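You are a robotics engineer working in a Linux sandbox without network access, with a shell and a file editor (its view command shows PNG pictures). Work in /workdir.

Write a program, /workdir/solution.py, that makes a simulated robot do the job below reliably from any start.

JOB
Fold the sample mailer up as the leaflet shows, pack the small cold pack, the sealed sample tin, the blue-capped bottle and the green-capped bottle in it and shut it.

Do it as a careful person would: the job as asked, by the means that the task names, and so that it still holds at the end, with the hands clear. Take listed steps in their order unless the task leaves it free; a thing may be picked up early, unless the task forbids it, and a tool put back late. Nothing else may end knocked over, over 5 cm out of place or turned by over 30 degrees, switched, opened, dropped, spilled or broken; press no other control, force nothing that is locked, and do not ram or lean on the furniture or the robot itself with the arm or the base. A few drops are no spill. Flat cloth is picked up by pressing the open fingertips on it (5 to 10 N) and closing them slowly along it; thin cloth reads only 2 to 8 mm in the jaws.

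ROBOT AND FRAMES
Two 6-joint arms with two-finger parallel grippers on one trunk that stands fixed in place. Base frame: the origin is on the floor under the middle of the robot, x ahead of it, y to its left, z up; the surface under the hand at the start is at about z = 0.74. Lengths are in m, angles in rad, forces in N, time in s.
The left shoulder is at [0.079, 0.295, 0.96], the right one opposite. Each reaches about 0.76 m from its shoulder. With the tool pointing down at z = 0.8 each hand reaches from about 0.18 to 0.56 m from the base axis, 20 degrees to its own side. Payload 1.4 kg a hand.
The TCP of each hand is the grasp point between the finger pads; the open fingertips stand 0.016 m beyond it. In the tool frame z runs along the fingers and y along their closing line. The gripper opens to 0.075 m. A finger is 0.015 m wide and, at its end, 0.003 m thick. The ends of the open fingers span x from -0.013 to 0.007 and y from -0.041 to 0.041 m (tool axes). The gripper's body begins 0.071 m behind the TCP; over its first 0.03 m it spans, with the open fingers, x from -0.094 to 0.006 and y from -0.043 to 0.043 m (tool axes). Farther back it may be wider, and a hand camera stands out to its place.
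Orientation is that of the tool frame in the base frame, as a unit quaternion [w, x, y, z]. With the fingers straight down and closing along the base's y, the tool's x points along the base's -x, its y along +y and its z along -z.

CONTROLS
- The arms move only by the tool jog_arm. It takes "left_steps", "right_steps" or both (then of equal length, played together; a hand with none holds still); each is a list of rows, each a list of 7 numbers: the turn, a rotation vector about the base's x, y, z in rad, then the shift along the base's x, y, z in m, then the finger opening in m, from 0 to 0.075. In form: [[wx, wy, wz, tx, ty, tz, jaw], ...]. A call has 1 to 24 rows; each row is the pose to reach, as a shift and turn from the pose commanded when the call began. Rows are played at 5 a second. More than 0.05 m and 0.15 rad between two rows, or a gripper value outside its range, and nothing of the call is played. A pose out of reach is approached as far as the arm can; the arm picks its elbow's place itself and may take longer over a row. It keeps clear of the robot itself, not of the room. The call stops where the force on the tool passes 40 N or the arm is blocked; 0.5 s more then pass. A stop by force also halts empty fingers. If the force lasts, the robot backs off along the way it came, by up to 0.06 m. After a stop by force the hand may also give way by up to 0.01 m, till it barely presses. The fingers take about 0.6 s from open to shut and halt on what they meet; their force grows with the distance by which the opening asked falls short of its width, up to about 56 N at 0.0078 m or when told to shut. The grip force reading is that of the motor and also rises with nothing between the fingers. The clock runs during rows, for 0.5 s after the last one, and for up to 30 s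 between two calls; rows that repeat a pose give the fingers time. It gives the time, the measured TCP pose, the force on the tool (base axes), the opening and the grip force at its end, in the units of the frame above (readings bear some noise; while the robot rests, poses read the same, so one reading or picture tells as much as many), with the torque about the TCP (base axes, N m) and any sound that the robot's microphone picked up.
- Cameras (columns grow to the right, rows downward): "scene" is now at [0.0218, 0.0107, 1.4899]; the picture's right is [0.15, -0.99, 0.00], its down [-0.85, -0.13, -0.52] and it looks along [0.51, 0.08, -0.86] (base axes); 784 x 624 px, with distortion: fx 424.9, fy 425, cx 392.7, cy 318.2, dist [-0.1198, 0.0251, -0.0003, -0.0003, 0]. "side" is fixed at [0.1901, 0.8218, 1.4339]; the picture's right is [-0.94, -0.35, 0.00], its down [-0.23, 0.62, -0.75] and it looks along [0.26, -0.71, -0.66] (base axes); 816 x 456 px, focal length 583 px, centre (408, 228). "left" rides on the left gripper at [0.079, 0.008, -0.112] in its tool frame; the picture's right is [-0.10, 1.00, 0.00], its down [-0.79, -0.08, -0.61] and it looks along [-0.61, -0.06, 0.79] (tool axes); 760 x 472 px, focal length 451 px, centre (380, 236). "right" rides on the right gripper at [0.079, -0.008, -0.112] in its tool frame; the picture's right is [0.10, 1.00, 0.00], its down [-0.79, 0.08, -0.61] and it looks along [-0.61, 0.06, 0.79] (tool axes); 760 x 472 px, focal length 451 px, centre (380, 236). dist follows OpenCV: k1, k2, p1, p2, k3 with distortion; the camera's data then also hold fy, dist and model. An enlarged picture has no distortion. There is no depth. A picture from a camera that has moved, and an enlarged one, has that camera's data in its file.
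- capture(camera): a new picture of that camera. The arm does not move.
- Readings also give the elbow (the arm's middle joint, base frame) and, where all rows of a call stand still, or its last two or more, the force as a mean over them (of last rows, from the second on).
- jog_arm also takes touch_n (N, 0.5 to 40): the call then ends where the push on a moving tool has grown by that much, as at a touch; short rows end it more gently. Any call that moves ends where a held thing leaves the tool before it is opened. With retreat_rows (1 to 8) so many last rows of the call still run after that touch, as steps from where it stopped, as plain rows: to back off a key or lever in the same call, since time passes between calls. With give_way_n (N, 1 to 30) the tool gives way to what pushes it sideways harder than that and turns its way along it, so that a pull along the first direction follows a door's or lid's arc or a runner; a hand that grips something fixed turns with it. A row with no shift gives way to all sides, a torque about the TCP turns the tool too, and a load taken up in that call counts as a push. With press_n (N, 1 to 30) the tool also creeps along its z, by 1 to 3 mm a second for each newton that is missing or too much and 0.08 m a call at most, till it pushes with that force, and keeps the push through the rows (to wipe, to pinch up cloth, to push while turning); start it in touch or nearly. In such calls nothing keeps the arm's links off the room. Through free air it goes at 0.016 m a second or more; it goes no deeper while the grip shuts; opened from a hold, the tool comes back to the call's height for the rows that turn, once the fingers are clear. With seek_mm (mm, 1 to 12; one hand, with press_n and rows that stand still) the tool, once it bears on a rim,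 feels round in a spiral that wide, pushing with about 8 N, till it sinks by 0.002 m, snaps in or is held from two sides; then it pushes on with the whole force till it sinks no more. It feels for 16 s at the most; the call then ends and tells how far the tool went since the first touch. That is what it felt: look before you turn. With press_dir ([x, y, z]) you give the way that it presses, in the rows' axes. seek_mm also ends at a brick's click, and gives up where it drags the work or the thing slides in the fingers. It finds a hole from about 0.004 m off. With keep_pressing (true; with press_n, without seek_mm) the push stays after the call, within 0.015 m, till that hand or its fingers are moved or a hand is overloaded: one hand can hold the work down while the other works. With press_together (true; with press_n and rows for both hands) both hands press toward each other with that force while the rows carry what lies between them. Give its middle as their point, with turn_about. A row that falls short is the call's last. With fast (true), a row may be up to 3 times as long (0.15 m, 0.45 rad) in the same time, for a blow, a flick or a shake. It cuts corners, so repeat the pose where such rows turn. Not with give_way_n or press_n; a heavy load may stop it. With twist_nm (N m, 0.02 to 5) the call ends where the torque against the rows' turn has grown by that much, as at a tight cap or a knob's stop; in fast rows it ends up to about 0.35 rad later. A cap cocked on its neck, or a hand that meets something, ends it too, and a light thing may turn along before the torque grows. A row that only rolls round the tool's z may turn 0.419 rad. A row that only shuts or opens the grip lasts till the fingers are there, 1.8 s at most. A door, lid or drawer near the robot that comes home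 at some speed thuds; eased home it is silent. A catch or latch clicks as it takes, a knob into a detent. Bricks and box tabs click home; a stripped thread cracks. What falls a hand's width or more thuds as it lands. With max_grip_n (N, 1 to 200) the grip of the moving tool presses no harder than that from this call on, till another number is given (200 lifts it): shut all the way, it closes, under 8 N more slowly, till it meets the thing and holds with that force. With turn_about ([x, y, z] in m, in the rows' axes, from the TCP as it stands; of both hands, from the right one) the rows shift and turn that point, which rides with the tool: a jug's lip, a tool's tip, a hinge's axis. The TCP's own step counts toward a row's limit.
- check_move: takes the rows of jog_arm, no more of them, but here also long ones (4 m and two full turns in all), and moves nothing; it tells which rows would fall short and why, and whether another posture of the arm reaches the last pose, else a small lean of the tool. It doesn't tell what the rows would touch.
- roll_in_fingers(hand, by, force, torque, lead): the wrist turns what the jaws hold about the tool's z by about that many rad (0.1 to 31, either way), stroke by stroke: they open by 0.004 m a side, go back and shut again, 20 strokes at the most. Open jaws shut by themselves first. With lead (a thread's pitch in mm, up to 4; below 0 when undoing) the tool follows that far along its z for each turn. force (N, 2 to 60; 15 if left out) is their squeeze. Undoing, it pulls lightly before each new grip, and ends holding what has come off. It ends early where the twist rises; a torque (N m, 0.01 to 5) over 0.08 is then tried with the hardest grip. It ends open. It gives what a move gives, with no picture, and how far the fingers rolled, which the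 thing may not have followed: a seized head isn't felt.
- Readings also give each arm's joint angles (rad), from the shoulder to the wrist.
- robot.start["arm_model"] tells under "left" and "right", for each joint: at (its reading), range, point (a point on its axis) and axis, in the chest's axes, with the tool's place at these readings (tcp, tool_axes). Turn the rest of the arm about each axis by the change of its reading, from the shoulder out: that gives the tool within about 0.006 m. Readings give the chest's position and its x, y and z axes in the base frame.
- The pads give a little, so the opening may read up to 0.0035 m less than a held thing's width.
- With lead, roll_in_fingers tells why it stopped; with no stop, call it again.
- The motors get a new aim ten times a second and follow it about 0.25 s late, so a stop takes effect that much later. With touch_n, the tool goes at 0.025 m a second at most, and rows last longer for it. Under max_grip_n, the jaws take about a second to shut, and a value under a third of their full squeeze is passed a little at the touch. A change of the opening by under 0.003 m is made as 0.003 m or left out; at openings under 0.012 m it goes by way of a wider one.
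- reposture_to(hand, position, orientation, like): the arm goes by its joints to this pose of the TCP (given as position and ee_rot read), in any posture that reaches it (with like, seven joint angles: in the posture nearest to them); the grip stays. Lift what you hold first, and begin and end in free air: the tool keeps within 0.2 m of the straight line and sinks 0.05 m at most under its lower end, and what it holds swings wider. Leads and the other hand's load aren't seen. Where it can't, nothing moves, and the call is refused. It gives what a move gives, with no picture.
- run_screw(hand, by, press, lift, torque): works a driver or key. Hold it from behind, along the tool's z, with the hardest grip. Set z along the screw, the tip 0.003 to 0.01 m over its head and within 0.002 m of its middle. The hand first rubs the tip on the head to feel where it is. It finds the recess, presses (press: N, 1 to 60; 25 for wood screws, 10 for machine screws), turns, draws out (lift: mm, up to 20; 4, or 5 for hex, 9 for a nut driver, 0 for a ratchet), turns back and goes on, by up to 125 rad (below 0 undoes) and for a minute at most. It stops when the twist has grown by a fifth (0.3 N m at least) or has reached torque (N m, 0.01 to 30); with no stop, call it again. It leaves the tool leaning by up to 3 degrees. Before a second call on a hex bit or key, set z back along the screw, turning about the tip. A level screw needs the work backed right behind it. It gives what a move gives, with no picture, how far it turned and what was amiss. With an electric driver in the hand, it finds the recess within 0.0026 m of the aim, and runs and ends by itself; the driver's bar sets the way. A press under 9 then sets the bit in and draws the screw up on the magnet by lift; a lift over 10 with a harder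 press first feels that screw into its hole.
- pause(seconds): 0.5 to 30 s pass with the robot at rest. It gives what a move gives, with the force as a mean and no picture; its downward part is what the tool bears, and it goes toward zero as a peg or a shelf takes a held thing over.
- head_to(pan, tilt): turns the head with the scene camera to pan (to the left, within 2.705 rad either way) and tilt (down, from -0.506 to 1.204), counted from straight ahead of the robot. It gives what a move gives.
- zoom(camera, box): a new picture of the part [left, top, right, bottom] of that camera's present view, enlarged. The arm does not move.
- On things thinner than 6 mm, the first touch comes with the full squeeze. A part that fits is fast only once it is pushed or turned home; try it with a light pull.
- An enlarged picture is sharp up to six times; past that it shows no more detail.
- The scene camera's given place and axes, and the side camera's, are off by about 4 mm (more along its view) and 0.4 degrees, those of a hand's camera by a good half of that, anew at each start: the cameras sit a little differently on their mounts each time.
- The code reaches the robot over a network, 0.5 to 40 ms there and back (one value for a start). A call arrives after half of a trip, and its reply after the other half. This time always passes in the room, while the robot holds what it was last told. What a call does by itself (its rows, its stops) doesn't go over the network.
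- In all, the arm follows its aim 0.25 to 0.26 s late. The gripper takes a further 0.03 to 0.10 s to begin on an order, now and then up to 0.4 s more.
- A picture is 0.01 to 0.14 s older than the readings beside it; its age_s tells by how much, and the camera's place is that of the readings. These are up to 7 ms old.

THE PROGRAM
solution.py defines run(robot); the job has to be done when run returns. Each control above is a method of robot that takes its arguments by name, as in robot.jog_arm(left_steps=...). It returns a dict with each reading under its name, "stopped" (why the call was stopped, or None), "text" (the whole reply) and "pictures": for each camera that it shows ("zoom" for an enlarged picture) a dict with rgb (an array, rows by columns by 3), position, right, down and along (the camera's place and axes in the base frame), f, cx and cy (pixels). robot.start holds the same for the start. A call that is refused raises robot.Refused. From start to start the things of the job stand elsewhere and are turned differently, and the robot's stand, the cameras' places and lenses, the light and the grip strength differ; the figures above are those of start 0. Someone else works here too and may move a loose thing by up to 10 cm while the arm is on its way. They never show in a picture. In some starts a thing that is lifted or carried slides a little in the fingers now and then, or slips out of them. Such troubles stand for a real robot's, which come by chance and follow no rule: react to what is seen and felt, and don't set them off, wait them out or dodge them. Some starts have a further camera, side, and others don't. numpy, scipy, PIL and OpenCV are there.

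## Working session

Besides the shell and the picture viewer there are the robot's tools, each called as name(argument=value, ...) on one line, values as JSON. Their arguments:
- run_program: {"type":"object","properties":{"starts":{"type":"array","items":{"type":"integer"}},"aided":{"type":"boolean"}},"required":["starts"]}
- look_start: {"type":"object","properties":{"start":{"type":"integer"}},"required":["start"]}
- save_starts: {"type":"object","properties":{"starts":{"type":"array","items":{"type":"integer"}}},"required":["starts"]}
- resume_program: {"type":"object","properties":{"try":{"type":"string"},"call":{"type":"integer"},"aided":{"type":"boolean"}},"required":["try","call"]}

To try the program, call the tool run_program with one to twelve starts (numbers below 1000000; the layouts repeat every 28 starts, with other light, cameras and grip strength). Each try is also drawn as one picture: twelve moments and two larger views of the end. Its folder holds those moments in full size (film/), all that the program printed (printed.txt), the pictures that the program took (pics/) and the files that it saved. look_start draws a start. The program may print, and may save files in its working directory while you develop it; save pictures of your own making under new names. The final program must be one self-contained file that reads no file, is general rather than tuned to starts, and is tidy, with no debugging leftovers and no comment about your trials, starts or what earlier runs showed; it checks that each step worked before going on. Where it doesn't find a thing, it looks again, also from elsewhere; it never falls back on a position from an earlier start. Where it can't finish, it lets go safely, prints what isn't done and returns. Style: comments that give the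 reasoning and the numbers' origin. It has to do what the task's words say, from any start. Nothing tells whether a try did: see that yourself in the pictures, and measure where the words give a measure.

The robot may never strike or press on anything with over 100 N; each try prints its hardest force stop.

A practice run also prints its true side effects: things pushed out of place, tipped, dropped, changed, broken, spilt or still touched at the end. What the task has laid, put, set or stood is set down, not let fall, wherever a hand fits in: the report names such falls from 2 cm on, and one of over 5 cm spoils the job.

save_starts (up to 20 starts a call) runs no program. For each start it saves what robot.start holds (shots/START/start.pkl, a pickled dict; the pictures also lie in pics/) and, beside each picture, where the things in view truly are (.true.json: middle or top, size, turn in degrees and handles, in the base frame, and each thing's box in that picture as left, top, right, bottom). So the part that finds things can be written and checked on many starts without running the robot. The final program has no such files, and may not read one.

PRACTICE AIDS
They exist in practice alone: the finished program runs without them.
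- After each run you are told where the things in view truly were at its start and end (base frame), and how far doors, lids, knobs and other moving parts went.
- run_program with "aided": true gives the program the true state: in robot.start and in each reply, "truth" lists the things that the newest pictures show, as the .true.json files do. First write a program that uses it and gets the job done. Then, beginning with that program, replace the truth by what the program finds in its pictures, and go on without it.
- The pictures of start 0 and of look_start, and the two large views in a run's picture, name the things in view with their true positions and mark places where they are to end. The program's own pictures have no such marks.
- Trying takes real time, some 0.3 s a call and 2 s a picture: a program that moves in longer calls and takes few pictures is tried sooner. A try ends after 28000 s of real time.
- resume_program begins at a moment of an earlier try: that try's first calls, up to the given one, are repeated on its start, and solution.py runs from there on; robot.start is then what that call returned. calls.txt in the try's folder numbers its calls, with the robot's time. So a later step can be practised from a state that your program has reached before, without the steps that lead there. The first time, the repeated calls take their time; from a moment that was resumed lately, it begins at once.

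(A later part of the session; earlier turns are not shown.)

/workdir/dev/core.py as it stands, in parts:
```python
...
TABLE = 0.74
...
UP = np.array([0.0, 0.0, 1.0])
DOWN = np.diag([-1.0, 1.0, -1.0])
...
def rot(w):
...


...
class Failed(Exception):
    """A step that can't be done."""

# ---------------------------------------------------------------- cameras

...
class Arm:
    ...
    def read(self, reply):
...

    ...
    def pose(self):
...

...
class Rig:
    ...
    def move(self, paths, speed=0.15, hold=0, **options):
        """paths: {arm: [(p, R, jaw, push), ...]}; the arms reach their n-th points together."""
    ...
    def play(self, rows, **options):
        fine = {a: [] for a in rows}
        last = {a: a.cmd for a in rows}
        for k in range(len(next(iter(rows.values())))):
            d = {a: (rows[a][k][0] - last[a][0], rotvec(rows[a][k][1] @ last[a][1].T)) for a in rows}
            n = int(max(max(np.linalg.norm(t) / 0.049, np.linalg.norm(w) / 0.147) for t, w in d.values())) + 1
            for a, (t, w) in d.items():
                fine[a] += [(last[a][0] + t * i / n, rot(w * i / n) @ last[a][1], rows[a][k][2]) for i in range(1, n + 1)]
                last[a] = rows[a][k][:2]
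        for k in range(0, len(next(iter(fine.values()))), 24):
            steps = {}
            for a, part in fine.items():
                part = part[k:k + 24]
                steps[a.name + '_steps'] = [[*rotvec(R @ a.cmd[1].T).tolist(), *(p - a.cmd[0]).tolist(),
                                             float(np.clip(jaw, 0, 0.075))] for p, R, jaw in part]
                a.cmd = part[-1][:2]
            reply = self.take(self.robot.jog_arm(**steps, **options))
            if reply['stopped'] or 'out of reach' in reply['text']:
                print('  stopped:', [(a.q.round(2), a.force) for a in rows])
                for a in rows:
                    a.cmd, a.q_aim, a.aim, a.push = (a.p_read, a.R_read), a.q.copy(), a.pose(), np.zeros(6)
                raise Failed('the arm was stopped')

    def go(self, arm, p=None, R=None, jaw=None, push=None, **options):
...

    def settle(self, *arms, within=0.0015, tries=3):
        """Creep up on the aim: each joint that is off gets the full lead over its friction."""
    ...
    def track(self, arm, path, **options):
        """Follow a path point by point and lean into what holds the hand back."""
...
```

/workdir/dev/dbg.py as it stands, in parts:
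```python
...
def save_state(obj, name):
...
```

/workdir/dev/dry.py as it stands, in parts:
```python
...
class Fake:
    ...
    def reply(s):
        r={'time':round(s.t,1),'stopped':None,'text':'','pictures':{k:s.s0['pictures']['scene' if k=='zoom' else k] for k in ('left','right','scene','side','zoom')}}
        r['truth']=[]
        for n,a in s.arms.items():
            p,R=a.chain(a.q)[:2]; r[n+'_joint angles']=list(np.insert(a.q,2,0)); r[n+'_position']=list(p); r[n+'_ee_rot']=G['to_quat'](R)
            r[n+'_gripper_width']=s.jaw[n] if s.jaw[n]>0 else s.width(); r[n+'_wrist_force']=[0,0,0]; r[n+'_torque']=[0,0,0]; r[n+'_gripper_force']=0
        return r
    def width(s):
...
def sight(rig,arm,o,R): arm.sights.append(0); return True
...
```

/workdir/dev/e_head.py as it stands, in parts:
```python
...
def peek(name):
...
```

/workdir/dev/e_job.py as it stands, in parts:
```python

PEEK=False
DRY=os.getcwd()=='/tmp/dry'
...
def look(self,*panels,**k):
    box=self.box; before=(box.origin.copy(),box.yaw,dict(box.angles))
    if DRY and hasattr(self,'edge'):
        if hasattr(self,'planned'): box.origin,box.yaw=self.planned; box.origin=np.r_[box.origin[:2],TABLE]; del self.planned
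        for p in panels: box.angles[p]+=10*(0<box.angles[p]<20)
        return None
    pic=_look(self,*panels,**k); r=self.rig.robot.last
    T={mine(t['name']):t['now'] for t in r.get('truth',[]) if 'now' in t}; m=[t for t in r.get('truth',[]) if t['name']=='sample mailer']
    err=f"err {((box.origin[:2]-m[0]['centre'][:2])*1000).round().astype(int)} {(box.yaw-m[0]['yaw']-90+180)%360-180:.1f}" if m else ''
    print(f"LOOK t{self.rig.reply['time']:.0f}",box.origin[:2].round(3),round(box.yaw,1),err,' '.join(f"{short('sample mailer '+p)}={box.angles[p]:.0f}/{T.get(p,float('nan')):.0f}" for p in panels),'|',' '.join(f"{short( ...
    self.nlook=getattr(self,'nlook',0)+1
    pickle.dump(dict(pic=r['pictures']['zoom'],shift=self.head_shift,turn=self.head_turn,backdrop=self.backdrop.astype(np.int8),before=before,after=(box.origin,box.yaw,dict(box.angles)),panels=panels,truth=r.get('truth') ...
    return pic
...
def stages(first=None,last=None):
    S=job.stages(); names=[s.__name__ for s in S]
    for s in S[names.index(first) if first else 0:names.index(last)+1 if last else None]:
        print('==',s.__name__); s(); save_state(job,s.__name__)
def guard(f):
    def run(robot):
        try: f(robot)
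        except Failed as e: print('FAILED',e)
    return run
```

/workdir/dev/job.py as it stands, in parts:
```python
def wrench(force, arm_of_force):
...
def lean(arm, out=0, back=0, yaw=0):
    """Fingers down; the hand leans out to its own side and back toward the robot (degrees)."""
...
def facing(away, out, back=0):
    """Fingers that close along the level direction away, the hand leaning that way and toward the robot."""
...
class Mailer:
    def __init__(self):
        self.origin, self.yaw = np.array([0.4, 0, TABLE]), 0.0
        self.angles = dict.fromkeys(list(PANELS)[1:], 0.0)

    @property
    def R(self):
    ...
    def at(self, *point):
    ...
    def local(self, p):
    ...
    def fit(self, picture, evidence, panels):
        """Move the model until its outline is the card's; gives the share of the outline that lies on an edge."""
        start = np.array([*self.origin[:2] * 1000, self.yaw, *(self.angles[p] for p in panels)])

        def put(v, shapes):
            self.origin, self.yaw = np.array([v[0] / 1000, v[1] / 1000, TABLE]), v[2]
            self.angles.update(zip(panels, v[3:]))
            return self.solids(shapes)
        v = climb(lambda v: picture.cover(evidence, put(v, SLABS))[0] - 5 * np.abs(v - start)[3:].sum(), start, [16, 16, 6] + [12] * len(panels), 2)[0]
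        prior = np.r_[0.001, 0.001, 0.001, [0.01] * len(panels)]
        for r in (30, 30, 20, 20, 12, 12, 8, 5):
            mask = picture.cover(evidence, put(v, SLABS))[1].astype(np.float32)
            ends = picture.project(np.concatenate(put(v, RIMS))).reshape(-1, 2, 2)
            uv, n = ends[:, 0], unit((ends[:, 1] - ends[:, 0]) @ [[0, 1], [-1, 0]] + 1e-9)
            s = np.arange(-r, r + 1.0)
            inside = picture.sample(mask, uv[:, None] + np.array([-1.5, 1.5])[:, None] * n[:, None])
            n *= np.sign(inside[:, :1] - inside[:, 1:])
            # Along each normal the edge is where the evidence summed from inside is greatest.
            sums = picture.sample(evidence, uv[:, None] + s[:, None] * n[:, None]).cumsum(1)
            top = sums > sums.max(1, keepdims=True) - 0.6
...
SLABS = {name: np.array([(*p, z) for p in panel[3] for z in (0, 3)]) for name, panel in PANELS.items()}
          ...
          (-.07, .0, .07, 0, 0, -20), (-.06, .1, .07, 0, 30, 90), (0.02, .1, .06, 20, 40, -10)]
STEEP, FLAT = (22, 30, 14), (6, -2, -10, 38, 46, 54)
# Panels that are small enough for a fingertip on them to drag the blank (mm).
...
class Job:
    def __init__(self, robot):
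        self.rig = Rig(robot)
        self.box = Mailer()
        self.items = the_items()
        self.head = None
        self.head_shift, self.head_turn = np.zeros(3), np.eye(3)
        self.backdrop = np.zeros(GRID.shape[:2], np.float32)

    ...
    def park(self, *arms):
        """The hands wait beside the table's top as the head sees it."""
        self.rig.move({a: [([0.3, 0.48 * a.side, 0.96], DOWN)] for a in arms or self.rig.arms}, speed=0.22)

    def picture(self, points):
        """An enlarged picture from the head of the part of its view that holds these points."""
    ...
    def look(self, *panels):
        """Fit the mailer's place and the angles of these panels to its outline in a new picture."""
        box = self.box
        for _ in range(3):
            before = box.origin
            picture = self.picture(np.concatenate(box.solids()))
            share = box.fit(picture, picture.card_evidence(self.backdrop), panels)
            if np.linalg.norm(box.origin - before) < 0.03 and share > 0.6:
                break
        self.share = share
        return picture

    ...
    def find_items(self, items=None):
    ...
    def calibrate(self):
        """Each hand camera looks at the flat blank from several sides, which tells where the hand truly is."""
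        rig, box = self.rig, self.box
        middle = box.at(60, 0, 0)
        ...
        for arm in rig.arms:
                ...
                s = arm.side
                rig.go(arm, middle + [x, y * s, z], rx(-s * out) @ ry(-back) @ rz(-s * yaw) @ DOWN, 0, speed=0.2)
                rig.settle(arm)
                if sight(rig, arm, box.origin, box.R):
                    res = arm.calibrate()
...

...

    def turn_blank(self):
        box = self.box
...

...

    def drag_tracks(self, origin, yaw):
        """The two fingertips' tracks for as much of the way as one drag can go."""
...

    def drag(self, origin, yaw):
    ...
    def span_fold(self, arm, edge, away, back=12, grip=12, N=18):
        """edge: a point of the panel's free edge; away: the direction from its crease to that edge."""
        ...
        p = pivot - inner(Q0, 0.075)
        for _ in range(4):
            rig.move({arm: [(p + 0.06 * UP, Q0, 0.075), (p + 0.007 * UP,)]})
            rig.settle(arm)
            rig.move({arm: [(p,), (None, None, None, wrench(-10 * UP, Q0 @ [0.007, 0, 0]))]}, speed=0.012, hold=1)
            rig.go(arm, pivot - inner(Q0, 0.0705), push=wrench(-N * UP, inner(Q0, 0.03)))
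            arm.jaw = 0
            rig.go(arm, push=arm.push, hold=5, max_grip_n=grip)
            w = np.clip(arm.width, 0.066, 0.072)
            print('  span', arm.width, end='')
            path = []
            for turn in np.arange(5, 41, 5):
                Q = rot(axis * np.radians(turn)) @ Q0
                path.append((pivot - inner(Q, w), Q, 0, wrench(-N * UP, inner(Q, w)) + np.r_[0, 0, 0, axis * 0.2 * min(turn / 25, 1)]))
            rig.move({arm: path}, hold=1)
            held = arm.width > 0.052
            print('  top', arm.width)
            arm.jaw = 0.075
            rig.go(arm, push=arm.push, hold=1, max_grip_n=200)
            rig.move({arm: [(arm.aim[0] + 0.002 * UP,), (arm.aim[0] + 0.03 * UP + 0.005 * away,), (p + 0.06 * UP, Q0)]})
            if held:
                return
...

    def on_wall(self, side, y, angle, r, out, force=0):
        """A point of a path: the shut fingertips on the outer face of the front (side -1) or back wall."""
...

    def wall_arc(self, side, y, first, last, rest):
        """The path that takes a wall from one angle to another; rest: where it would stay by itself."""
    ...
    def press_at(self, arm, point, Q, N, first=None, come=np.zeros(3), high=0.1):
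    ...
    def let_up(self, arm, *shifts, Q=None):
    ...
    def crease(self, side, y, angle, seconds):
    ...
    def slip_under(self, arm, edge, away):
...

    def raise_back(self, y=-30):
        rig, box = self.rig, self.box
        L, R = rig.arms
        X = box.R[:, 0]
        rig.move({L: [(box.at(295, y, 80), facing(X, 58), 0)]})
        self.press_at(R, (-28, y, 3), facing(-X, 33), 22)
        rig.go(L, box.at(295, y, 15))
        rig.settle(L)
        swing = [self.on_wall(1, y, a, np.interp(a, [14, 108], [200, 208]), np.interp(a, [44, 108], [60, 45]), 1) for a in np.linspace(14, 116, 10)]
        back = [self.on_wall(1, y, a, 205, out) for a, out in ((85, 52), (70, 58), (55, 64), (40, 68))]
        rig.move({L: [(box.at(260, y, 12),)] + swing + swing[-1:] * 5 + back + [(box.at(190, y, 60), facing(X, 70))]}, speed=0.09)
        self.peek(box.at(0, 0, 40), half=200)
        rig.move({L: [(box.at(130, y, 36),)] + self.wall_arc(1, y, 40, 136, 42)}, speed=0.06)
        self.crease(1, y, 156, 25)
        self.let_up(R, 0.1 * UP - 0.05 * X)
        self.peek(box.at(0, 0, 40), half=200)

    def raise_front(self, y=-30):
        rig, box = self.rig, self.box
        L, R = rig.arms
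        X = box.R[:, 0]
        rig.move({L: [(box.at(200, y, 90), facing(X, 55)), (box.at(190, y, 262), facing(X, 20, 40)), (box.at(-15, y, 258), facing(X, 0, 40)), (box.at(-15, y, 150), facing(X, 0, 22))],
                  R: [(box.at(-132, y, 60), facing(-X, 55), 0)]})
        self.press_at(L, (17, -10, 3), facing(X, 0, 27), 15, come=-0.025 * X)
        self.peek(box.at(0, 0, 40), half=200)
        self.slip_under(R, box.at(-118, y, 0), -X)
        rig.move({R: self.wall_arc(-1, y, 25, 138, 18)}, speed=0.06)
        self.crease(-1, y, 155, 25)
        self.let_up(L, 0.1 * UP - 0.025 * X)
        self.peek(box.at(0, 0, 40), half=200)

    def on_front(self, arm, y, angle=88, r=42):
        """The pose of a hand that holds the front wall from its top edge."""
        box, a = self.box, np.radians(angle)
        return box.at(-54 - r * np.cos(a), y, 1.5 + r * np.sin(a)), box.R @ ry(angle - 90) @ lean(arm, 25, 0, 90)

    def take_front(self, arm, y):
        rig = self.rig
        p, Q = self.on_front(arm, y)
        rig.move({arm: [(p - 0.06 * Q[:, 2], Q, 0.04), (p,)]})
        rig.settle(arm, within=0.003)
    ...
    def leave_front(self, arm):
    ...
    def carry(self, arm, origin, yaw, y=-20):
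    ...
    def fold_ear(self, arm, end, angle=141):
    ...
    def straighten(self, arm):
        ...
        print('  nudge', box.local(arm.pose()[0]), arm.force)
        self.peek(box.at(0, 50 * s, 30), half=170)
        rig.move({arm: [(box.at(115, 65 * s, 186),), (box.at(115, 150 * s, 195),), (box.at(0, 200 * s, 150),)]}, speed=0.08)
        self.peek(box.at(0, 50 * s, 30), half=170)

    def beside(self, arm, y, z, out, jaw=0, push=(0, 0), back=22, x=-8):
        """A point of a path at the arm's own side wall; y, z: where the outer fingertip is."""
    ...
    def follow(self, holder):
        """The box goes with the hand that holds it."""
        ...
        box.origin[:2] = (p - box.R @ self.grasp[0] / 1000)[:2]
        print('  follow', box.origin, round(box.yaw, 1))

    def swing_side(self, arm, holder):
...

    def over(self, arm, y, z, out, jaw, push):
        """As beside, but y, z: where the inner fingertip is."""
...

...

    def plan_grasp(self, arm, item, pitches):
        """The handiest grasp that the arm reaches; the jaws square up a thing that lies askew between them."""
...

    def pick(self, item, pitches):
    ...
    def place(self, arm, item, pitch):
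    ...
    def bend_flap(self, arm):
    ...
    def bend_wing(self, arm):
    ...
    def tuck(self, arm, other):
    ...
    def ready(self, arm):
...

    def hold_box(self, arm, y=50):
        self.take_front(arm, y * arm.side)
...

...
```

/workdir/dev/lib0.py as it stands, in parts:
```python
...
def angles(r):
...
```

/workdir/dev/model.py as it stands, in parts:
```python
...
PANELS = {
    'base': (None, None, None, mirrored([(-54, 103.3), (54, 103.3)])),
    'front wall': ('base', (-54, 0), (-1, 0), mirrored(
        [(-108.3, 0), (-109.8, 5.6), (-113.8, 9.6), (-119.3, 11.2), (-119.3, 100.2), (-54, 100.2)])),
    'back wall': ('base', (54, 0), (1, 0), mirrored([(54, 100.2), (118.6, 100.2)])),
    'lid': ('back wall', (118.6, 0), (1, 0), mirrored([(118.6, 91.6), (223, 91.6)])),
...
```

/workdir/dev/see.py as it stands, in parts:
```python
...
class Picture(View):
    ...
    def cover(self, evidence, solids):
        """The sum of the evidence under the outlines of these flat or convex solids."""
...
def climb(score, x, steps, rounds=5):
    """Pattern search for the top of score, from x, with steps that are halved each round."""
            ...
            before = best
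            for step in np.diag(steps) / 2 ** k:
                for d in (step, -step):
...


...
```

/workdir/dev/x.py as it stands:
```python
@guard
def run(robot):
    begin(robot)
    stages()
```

View /tmp/m.png

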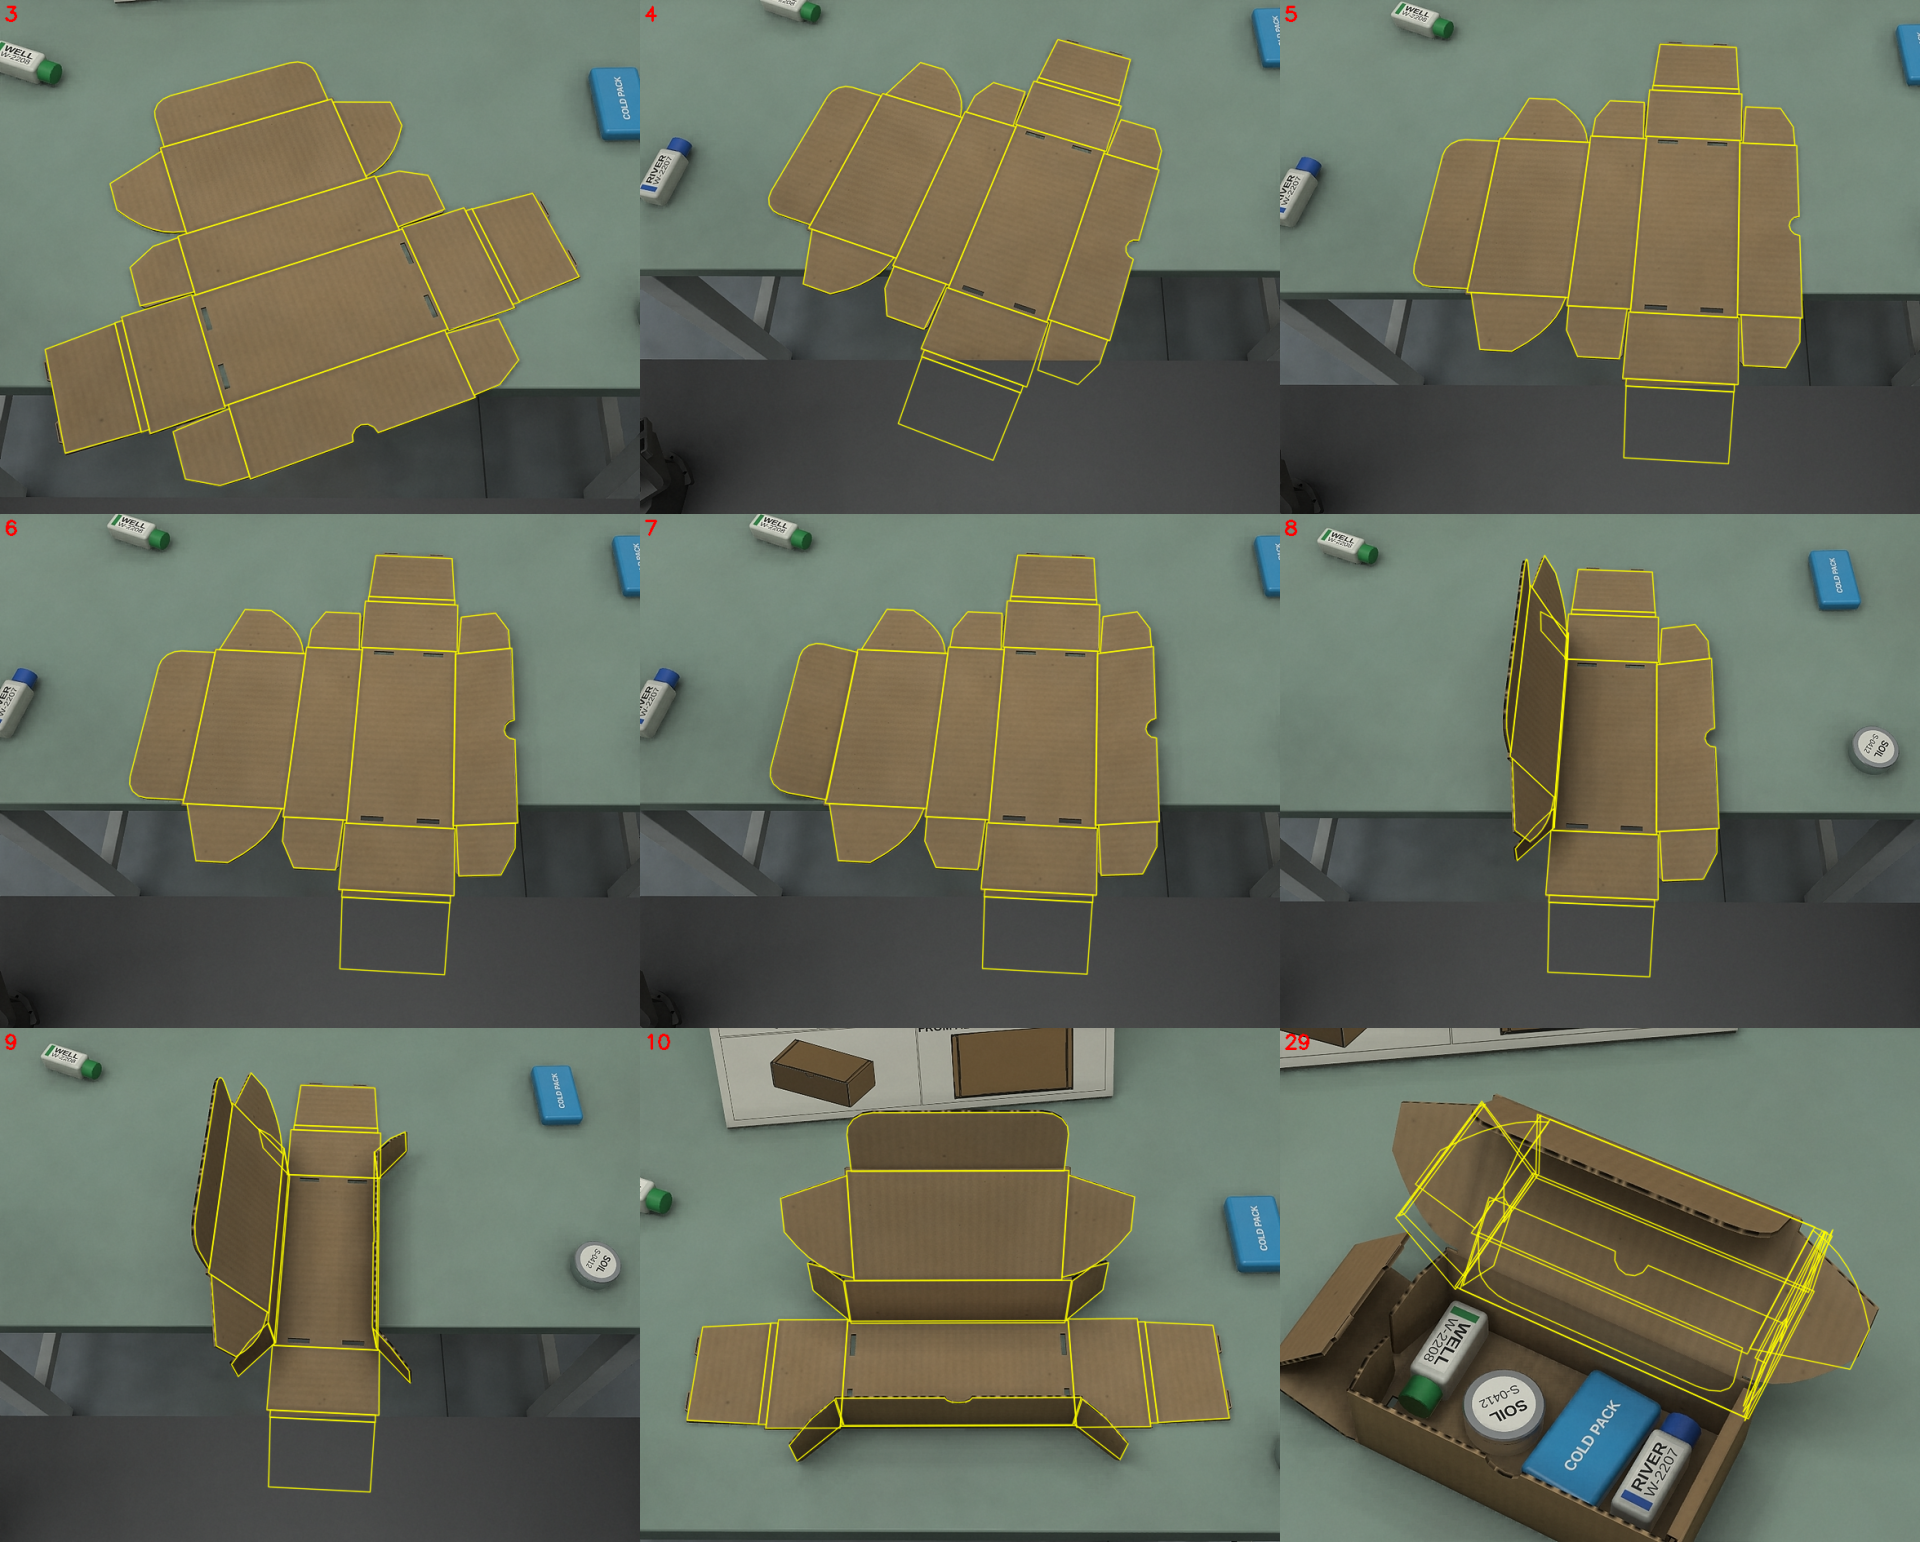

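```bash
cd /workdir
python3 - <<'EOF'
s=open('/workdir/dev/job.py').read()
def rep(a,b,n=1):
    global s
    assert a in s,a
    s=s.replace(a,b) if n==0 else s.replace(a,b,n)
def cut(a,b,new):
    global s
    i=s.index(a); j=s.index(b,i) if b else len(s); s=s[:i]+new+s[j:]
cut("        v = climb(lambda v: picture.cover","        prior = np.r_",'''        def overlap(v):
            return picture.cover(evidence, put(v, SLABS))[0] - 10 * np.abs(v - start)[3:].sum()
        v = climb(overlap, start, [16, 16, 6] + [0] * len(panels), 2)[0]
        for axis in np.eye(len(v))[3:]:
            v = max((v + d * axis for d in range(-140, 141, 10) if -70 < v @ axis + d < 125), key=overlap, default=v)
        v = climb(overlap, v, [8, 8, 3] + [8] * len(panels), 2)[0]
''')
rep("mask = picture.cover(evidence, put(v, SLABS))[1].astype(np.float32)","mask = cv2.morphologyEx(picture.cover(evidence, put(v, SLABS))[1], cv2.MORPH_CLOSE, np.ones((7, 7))).astype(np.float32)")
rep('''                rig.settle(arm)
                if sight(''','''                if sight(''')
rep("        self.angles = dict.fromkeys(list(PANELS)[1:], 0.0)\n","        self.angles = dict.fromkeys(list(PANELS)[1:], 0.0)\n        self.loose = []\n")
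rep('''        box = self.box
        for _ in range(3):
            before = box.origin
''','''        box = self.box
        panels = list(dict.fromkeys(box.loose + list(panels)))
        for _ in range(3):
            before = box.origin
''')
# span fold: one go per look
cut("        for _ in range(4):\n            rig.move({arm: [(p + 0.06 * UP, Q0, 0.075)","    def on_wall",'''        rig.move({arm: [(p + 0.06 * UP, Q0, 0.075), (p + 0.007 * UP,)]})
        rig.settle(arm)
        rig.move({arm: [(p,), (None, None, None, wrench(-10 * UP, Q0 @ [0.007, 0, 0]))]}, speed=0.012, hold=1)
        rig.go(arm, pivot - inner(Q0, 0.0705), push=wrench(-N * UP, inner(Q0, 0.03)))
        arm.jaw = 0
        rig.go(arm, push=arm.push, hold=5, max_grip_n=grip)
        w = np.clip(arm.width, 0.066, 0.072)
        print('  span', arm.width, end='')
        path = []
        for turn in np.arange(5, 41, 5):
            Q = rot(axis * np.radians(turn)) @ Q0
            path.append((pivot - inner(Q, w), Q, 0, wrench(-N * UP, inner(Q, w)) + np.r_[0, 0, 0, axis * 0.2 * min(turn / 25, 1)]))
        rig.move({arm: path}, hold=1)
        print('  top', arm.width)
        arm.jaw = 0.075
        rig.go(arm, push=arm.push, hold=1, max_grip_n=200)
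        rig.move({arm: [(arm.aim[0] + 0.002 * UP,), (arm.aim[0] + 0.03 * UP + 0.005 * away,), (p + 0.06 * UP, Q0)]})

''')
cut("    def turn_blank","    def drag_tracks",'''    def is_at(self, origin, yaw):
        return np.linalg.norm(self.box.origin - origin) < 0.02 and abs(self.box.yaw - yaw) < 6

    def turn_blank(self):
        box = self.box

        def step():
            self.drag(self.turned, 90)
            self.park()
            box.origin, box.yaw = (box.origin + 2 * self.planned[0]) / 3, (box.yaw + 2 * self.planned[1]) / 3
        self.park()
        self.look()
        self.until(lambda: self.is_at(self.turned, 90), step, 'the blank could not be turned', 9)

    def lift_edges(self):
        """The front wall and the flap get enough of a set for a fingertip to go under them."""
        box = self.box
        for arm, panel, edge, need in ((self.rig.right, 'front wall', (-119.3, -40), 14), (self.rig.left, 'flap', (284, -20), 17)):
            def step():
                self.span_fold(arm, edge, (np.sign(edge[0]), 0))
                self.park(arm)
            box.loose.append(panel)
            self.until(lambda: box.angles[panel] > need, step, f'the {panel} could not be lifted', 7)

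''')
cut("    def raise_back","    def on_front",'''    def raise_back(self, y=-30):
        rig, box = self.rig, self.box
        L, R = rig.arms
        X = box.R[:, 0]
        rest = box.angles['back wall']
        rig.move({L: [(box.at(295, y, 80), facing(X, 58), 0)]})
        self.press_at(R, (-28, y, 3), facing(-X, 33), 22)
        if rest < 35:
            rig.go(L, box.at(295, y, 15))
            rig.settle(L)
            swing = [self.on_wall(1, y, a, np.interp(a, [14, 108], [200, 208]), np.interp(a, [44, 108], [60, 45]), 1) for a in np.linspace(14, 116, 10)]
            back = [self.on_wall(1, y, a, 205, out) for a, out in ((85, 52), (70, 58), (55, 64), (40, 68))]
            rig.move({L: [(box.at(260, y, 12),)] + swing + swing[-1:] * 5 + back}, speed=0.09)
            rest = 42
        rig.go(L, box.at(190, y, 60), facing(X, 70), speed=0.09)
        self.peek(box.at(0, 0, 40), half=200)
        rig.move({L: [(box.at(130, y, 36),)] + self.wall_arc(1, y, 40, 136, rest)}, speed=0.06)
        box.angles.update({'back wall': 88, 'lid': -22, 'left back ear': -43, 'right back ear': -43})
        self.crease(1, y, 156, 25)
        self.let_up(R, 0.1 * UP - 0.05 * X)
        rig.go(L, box.at(200, y, 90), facing(X, 55))
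        self.park()

    def over_the_lid(self):
        """While the mailer lies across, the left hand's way between its own side and the base."""
        box = self.box
        return [(box.at(x, -30, 260), facing(box.R[:, 0], 0, 40)) for x in (190, -15)]

    def raise_front(self, y=-30):
        rig, box = self.rig, self.box
        L, R = rig.arms
        X = box.R[:, 0]
        rest = box.angles['front wall']
        rig.move({L: self.over_the_lid() + [(box.at(-15, y, 150), facing(X, 0, 22), 0)], R: [(box.at(-132, y, 60), facing(-X, 55), 0)]})
        self.press_at(L, (17, -10, 3), facing(X, 0, 27), 15, come=-0.025 * X)
        self.slip_under(R, box.at(-118, y, 0), -X)
        rig.move({R: self.wall_arc(-1, y, 25, 138, rest)}, speed=0.06)
        box.angles.update({'front wall': 92, 'left front ear': -43, 'right front ear': -43})
        self.crease(-1, y, 155, 25)
        self.let_up(L, 0.1 * UP - 0.025 * X)
        rig.move({R: [(box.at(-140, -10, 80),), (PARK * [1, -1, 1], DOWN)], L: self.over_the_lid()[::-1]})
        self.park()

''')
rep("[([0.3, 0.48 * a.side, 0.96], DOWN)]","[(PARK * [1, a.side, 1], DOWN)]")
rep("STEEP, FLAT =","PARK = np.array([0.3, 0.48, 0.96])\nSTEEP, FLAT =")
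cut("    def over(self","    def plan_grasp",'''    def astride(self, arm, y, z, out, jaw, push=(0, 0), back=45):
        """As beside, but y, z: where the inner fingertip is. The hand leans back so that its palm is over the wall's top."""
        p, Q, _, push = self.beside(arm, y, z, out, 0, push, back, 28)
        return p + arm.side * jaw / 2 * Q[:, 1], Q, jaw, push

    def roll_side(self, arm, holder):
        rig, box = self.rig, self.box
        rig.go(arm, *self.astride(arm, 155, 102, 45, 0.07), hold=3)
        for part in ([(100, 102, 36, 0.07, (-1, -0.5)), (64, 94, 26, 0.07, (-1, -1.5))],
                     [(56, 78, 19, 0.07, (0, -2.5)), (54, 63, 12, 0.066, (0, -3))],
                     [(55, 44, 6, 0.054, (0, -3))], [(63, 30, 2, 0.044, (0, -2))], [(76, 22, 0, 0.03, (0, -1))]):
            self.follow(holder)
            rig.track(arm, [self.astride(arm, *k) for k in part], speed=0.05)
            print('  roll', box.local(arm.pose()[0]), box.local(arm.aim[0]), arm.width, arm.force)
            self.peek(box.at(0, 100 * arm.side, 50), half=130)
        arm.bias[:] = 0
        rig.move({arm: [self.astride(arm, 86, 21, 0, 0.02), self.astride(arm, 91, 21, 0, 0.013)]})
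        self.seat_side(arm)

    def seat_side(self, arm):
        rig, box, s = self.rig, self.box, arm.side
        rig.clicks = 0
        for k in range(3):
            rig.go(arm, *self.astride(arm, 99, 21, 0, 0), hold=5, max_grip_n=200)
            print('  squeezed', box.local(arm.pose()[0]), arm.width, arm.force)
            self.peek(box.at(0, 100 * s, 50), half=130)
            if arm.width < 0.0105:
                break
            rig.move({arm: [self.astride(arm, 82, 20, 0, 0.024, (0, -3))]}, hold=2)
        p, Q = self.astride(arm, 99, 17, 0, 0, back=51)[:2]
        rig.go(arm, p, Q, push=wrench(-18 * UP, Q @ PALM), hold=3, max_grip_n=8)
        print('  pressed', box.local(arm.pose()[0]), box.local(arm.pose()[0] + arm.pose()[1] @ PALM), arm.width, arm.force)
        self.peek(box.at(0, 100 * s, 50), half=130)
        rig.go(arm, None, None, 0.014, wrench(-22 * UP, Q @ PALM), hold=3)
        print('  pressed', box.local(arm.pose()[0]), box.local(arm.pose()[0] + arm.pose()[1] @ PALM), arm.width, arm.force)
        self.peek(box.at(0, 100 * s, 50), half=130)
        rig.move({arm: [(None, None, 0.026), (box.at(10, 99 * s, 100), Q), (box.at(-10, 160 * s, 120),)]}, max_grip_n=200)

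''')
rep("PARK = np","PALM = np.array([0.006, 0, -0.087])\nPARK = np")
cut("    def hold_box",None,'''    def until(self, done, step, complaint, tries=3, panels=()):
        """Repeat a step, with a look after each go, until the picture shows that it is done."""
        for _ in range(tries):
            if done():
                return
            try:
                step()
            except Stopped:
                print('RETREAT')
                self.retreat()
            self.look(*panels)
        if not done():
            raise Failed(complaint)

    def retreat(self):
        """From wherever the hands are: let go, draw the fingers out along their length, go over the lid and park."""
        rig = self.rig
        self.holder = None
        for arm in rig.arms:
            for _ in range(3):
                try:
                    arm.bias[:] = 0
                    p, Q = arm.pose()
                    if abs(p[1]) < 0.42 or p[2] < 0.9:
                        rig.go(arm, p, Q, np.clip(arm.width + 0.015, 0.02, 0.075), hold=2, max_grip_n=200)
                        out = p - 0.08 * Q[:, 2]
                        high = np.array([np.clip(out[0], 0.3, 0.38), out[1], TABLE + 0.26])
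                        rig.move({arm: [(out,), (high, lean(arm, 0, 35)), (high * [1, 0, 1] + [0, 0.4 * arm.side, 0],)]}, speed=0.1)
                    self.park(arm)
                    break
                except Stopped:
                    continue

    def hold_box(self, arm, y=50):
        """This hand pinches the front wall and presses the mailer on the table."""
        if self.holder is arm:
            return
        self.let_go()
        self.square_up(0.03, 10)
        self.take_front(arm, y * arm.side)
        self.rig.go(arm, push=-12 * UP)
        self.holder = arm
        self.look()
        self.grasp = self.box.local(arm.pose()[0]), self.box.yaw, arm.pose()[1]

    def let_go(self):
        if self.holder:
            self.leave_front(self.holder)
            self.park(self.holder)
            self.holder = None

    def back_wall(self):
        self.box.loose += ['back wall', 'lid']
        self.until(lambda: self.box.angles['back wall'] > 78, self.raise_back, 'the back wall does not stand')

    def front_wall(self):
        self.until(lambda: self.box.angles['front wall'] > 80, self.raise_front, 'the front wall does not stand')
        self.box.loose.remove('front wall')

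    def square_up(self, within=0.015, degrees=5):
        box, L = self.box, self.rig.left

        def step():
            if box.yaw > 30:
                self.rig.move({L: self.over_the_lid() + [(box.at(-45, -30, 120), facing(box.R[:, 0], 0, 27))]})
            self.carry(L, self.home, 0)
            self.park(L)
        self.until(lambda: np.linalg.norm(box.origin - self.home) < within and abs(box.yaw) < degrees, step, 'the mailer could not be set square')

    def other(self, arm):
        return self.rig.arms[arm.side > 0]

    def ears(self, arm):
        box = self.box
        ears = {arm.name + ' back ear': 1, arm.name + ' front ear': -1}

        def step():
            self.hold_box(self.other(arm))
            self.ready(arm)
            for ear, end in ears.items():
                if box.angles[ear] < 45:
                    self.fold_ear(arm, end)
                    box.angles[ear] = 86
            self.park(arm)
        self.look(*ears)
        self.until(lambda: min(box.angles[ear] for ear in ears) >= 45, step, f'the {arm.name} ears do not stay in', panels=ears)
        box.angles.update(dict.fromkeys(ears, 88))

    def upright(self, arm):
        def step():
            self.hold_box(self.other(arm))
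            self.ready(arm)
            self.straighten(arm)
            self.park(arm)
        self.until(lambda: self.box.angles['back wall'] > 85, step, 'the back wall does not stand')

    def side_wall(self, arm):
        box = self.box
        outer, top, inner = panels = [arm.name + part for part in (' outer wall', ' wall top', ' inner wall')]

        def step():
            self.hold_box(self.other(arm))
            self.ready(arm)
            if box.angles[outer] < 35 or box.angles[top] + box.angles[inner] < 35:
                self.swing_side(arm, self.holder)
            self.roll_side(arm, self.holder)
            self.park(arm)
            box.angles.update(zip(panels, (90, 87, 93)))
        self.upright(arm)
        self.rig.clicks = 0
        self.until(lambda: box.angles[outer] > 83 and self.rig.clicks, step, f'the {arm.name} side wall does not lock', panels=panels)
        box.angles.update(zip(panels, (90, 87, 93)))

    def pack(self):
        self.let_go()
        for item in self.items:
            self.find_items([item])
            arm, pitch = self.pick(item, STEEP)
            self.place(arm, item, pitch)
            self.rig.go(arm, self.box.at(-20, 200 * arm.side, 130))
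            self.park(arm)
            self.look()

    def flap(self):
        box, (L, R) = self.box, self.rig.arms

        def step():
            self.hold_box(R, 40)
            self.bend_flap(L)
            self.park(L)
            box.angles['flap'] = 61
        self.until(lambda: box.angles['flap'] > 50, step, 'the flap does not stay bent')

    def wing(self, arm):
        box, wing = self.box, arm.name + ' wing'

        def step():
            self.hold_box(self.other(arm), 40)
            self.bend_wing(arm)
            self.park(arm)
            box.angles[wing] = 92
        self.until(lambda: box.angles[wing] > 82, step, f'the {wing} does not stay bent', panels=[wing])

    def shut(self):
        box, (L, R) = self.box, self.rig.arms

        def step():
            self.rig.go(L, box.at(-20, 200, 140))
            self.tuck(R, L)
            self.park()
            box.angles.update({'lid': 90, 'flap': 89})
        self.let_go()
        self.look()
        self.until(lambda: box.angles['lid'] > 84 and self.share > 0.8, step, 'the lid does not stay shut', 1)

    def stages(self):
        L, R = self.rig.arms
        return dict(survey=self.survey, calibrate=self.calibrate, make_room=self.make_room, turn_blank=self.turn_blank, lift_edges=self.lift_edges,
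                    back_wall=self.back_wall, front_wall=self.front_wall, square_up=self.square_up,
                    right_ears=lambda: self.ears(R), left_ears=lambda: self.ears(L), left_side=lambda: self.side_wall(L), right_side=lambda: self.side_wall(R),
                    pack=self.pack, flap=self.flap, left_wing=lambda: self.wing(L), right_wing=lambda: self.wing(R), shut=self.shut)
''')
rep("        self.head = None\n","        self.head = self.holder = None\n")
rep("        self.peek(box.at(0, 50 * s, 30), half=170)\n","",0)
rep("        print('  follow', box.origin, round(box.yaw, 1))\n","")
open('/workdir/dev/job.py','w').write(s)

s=open('/workdir/dev/core.py').read()
rep("# ---------------------------------------------------------------- cameras",'''class Stopped(Failed):
    """A move that ended early."""


# ---------------------------------------------------------------- cameras''')
rep("raise Failed('the arm was stopped')","raise Stopped('an arm was stopped')")
open('/workdir/dev/core.py','w').write(s)
s=open('/workdir/dev/see.py').read()
rep("            for step in np.diag(steps) / 2 ** k:","            for step in np.diag(steps)[np.nonzero(steps)] / 2 ** k:")
open('/workdir/dev/see.py','w').write(s)
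s=open('/workdir/dev/e_job.py').read()
cut("    S=job.stages()","def guard",'''    S=job.stages(); names=list(S)
    for n in names[names.index(first) if first else 0:names.index(last)+1 if last else None]:
        print('==',n); S[n](); save_state(job,n)
''')
rep("    box=self.box; before=","    box=self.box; panels=list(dict.fromkeys(box.loose+list(panels))); before=")
rep("for p in panels: box.angles[p]+=10*(0<box.angles[p]<20)","self.share=1\n        for p in panels: box.angles[p]+=10*(0<=box.angles[p]<20 and p in('flap','front wall'))")
rep("round(box.yaw,1),err,","round(box.yaw,1),f'q{self.share:.2f}',err,")
rep("PEEK=False","PEEK=True")
open('/workdir/dev/e_job.py','w').write(s)
s=open('/workdir/dev/dry.py').read()
rep("'text':''","'text':'heard: click' if s.width()==0.009 else ''")
open('/workdir/dev/dry.py','w').write(s)
EOF
dev/build.sh dev/x.py;  python3 dev/dry.py 2>&1 | grep "miss [lr]\|Error\|dry\|DRY\|FAIL\|File\|==\|RETR" | tr '\n' ';'; python3 dev/refit.py 067 | cut -c1-150
```

```text
== survey;== calibrate;== make_room;== turn_blank;== lift_edges;== back_wall;== front_wall;== square_up;== right_ears;== left_ears;== left_side;== right_side;== pack;== flap;== left_wing;== right_wing;== shut;  DRY call 476: gap (13, 'body', 'tip') beam 182 miss 0.000 [1532, 1356];  DRY call 477: gap (15, 'body', 'tip') beam 182 miss 0.000 [1357, 328];  DRY call 478: gap (12, 'body', 'tip') beam 182 miss 0.000 [1357, 328];  DRY call 479: gap (14, 'body', 'tip') beam 182 miss 0.000 [1357, 328];  DRY call 480: gap (16, 'body', 'tip') beam 165 miss 0.000 [1359, 333];dry time 982 calls 489;1 0.1s q0.95 [ 4. -0.] -0.4 
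2 0.1s q0.94 [ 4.7 -0.1] -0.4 
3 0.2s q0.94 [4.1 1. ] -0.2 
4 0.2s q0.99 [4.5 0.8] 0.1 
5 0.2s q0.98 [4.  0.6] -0.0 
6 0.1s q0.99 [4.1 0.9] 0.0 FW=17/nan~0.6
7 0.1s q0.99 [4.5 0.7] 0.1 F=23/26~0.8
8 0.2s q0.97 [4.9 0.4] -0.4 BW=93/nan~0.3 lid=-22/-23~0.5 F=20/20~0.4 FW=17/nan~0.7
9 0.3s q0.99 [4.  0.6] -0.6 BW=87/nan~0.3 lid=-23/-23~0.4 F=21/20~0.4 FW=97/nan~0.3
10 0.4s q0.95 [5.2 1.2] 0.2 BW=86/nan~0.4 lid=-22/nan~1.0 F=19/nan~0.8 FW=84/nan~0.5 LFE=-43/-42~0.5 LBE=-42/nan~0.3 RFE=-42/-42~0.5 RBE=-42/nan~0.3
11 0.2s q0.95 [5.2 0.7] -0.5 FW=86/88~0.5 BW=85/86~0.5 lid=-21/-23~1.2 F=19/nan~0.9
12 0.2s q0.95 [4.5 0.5] -0.3 BW=81/81~0.4 lid=-22/-23~1.0 RBE=89/nan~0.5 RFE=86/86~10.0 F=20/nan~0.8
13 0.3s q0.95 [4.7 0.7] -0.4 FW=87/88~0.6 BW=80/81~0.5 lid=-20/-23~1.2 F=19/nan~0.9
14 0.3s q0.96 [4.9 1.7] -0.6 BW=77/77~0.4 lid=-21/-23~1.0 LBE=90/nan~0.5 LFE=86/85~10.0 F=20/nan~0.9
15 0.2s q0.97 [5.  0.8] -0.4 BW=93/92~0.3 lid=-20/-19~0.7 F=27/nan~0.6
16 0.2s q0.95 [5.3 0.7] 0.2 BW=90/nan~0.2 lid=-21/nan~0.5 LOW=51/52~0.2 F=27/nan~0.5
17 0.2s q0.94 [4.6 0.4] 0.4 FW=88/88~9.0 BW=90/89~0.3 lid=-21/-20~0.6 F=27/nan~0.5
18 0.2s q0.99 [4.4 0.9] -0.4 BW=87/nan~0.2 lid=-21/nan~0.5 ROW=89/nan~0.1 F=27/nan~0.4
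19 0.2s q0.99 [4.3 0.8] -0.4 lid=-21/nan~0.5 F=27/nan~0.4 BW=89/nan~0.2
20 0.2s q0.99 [4.6 0.8] -0.3 BW=89/nan~0.2 lid=-21/nan~0.5 F=27/nan~0.4
21 0.2s q1.00 [4.6 0.7] 0.0 BW=89/nan~0.2 lid=-26/nan~0.5 F=27/nan~0.5
22 0.2s q1.00 [4.6 1.4] 0.2 BW=89/nan~0.2 lid=-26/nan~0.5 F=27/nan~0.5
23 0.2s q0.99 [5.4 0.7] -0.2 BW=89/nan~0.2 lid=-25/nan~0.5 F=27/nan~0.5
24 0.2s q0.76 [4.2 0.4] -0.0 FW=88/88~5.9 BW=88/88~0.3 lid=-24/-24~0.7 F=26/nan~0.5
25 0.2s q0.74 [4.4 1.2] 0.2 lid=-37/-37~0.6 F=58/nan~0.5 BW=88/88~0.2
26 0.3s q0.99 [5.1 0.8] -0.6 lid=-29/nan~0.6 F=59/nan~0.5 LW=2/nan~0.8 BW=89/nan~0.2
27 0.2s q0.97 [4.1 0.6] -0.3 FW=88/88~6.5 BW=88/88~0.3 lid=-29/-27~0.8 F=60/nan~0.6
28 0.3s q0.99 [3.7 0.9] -0.3 lid=-17/nan~0.5 F=57/nan~0.3 LW=3/0~0.5 RW=11/9~0.5 BW=91/nan~0.3
29 0.2s q0.29 [116.  -56.9] -0.4 lid=102/nan~1.8 BW=89/nan~1.2 F=90/nan~10.0
```

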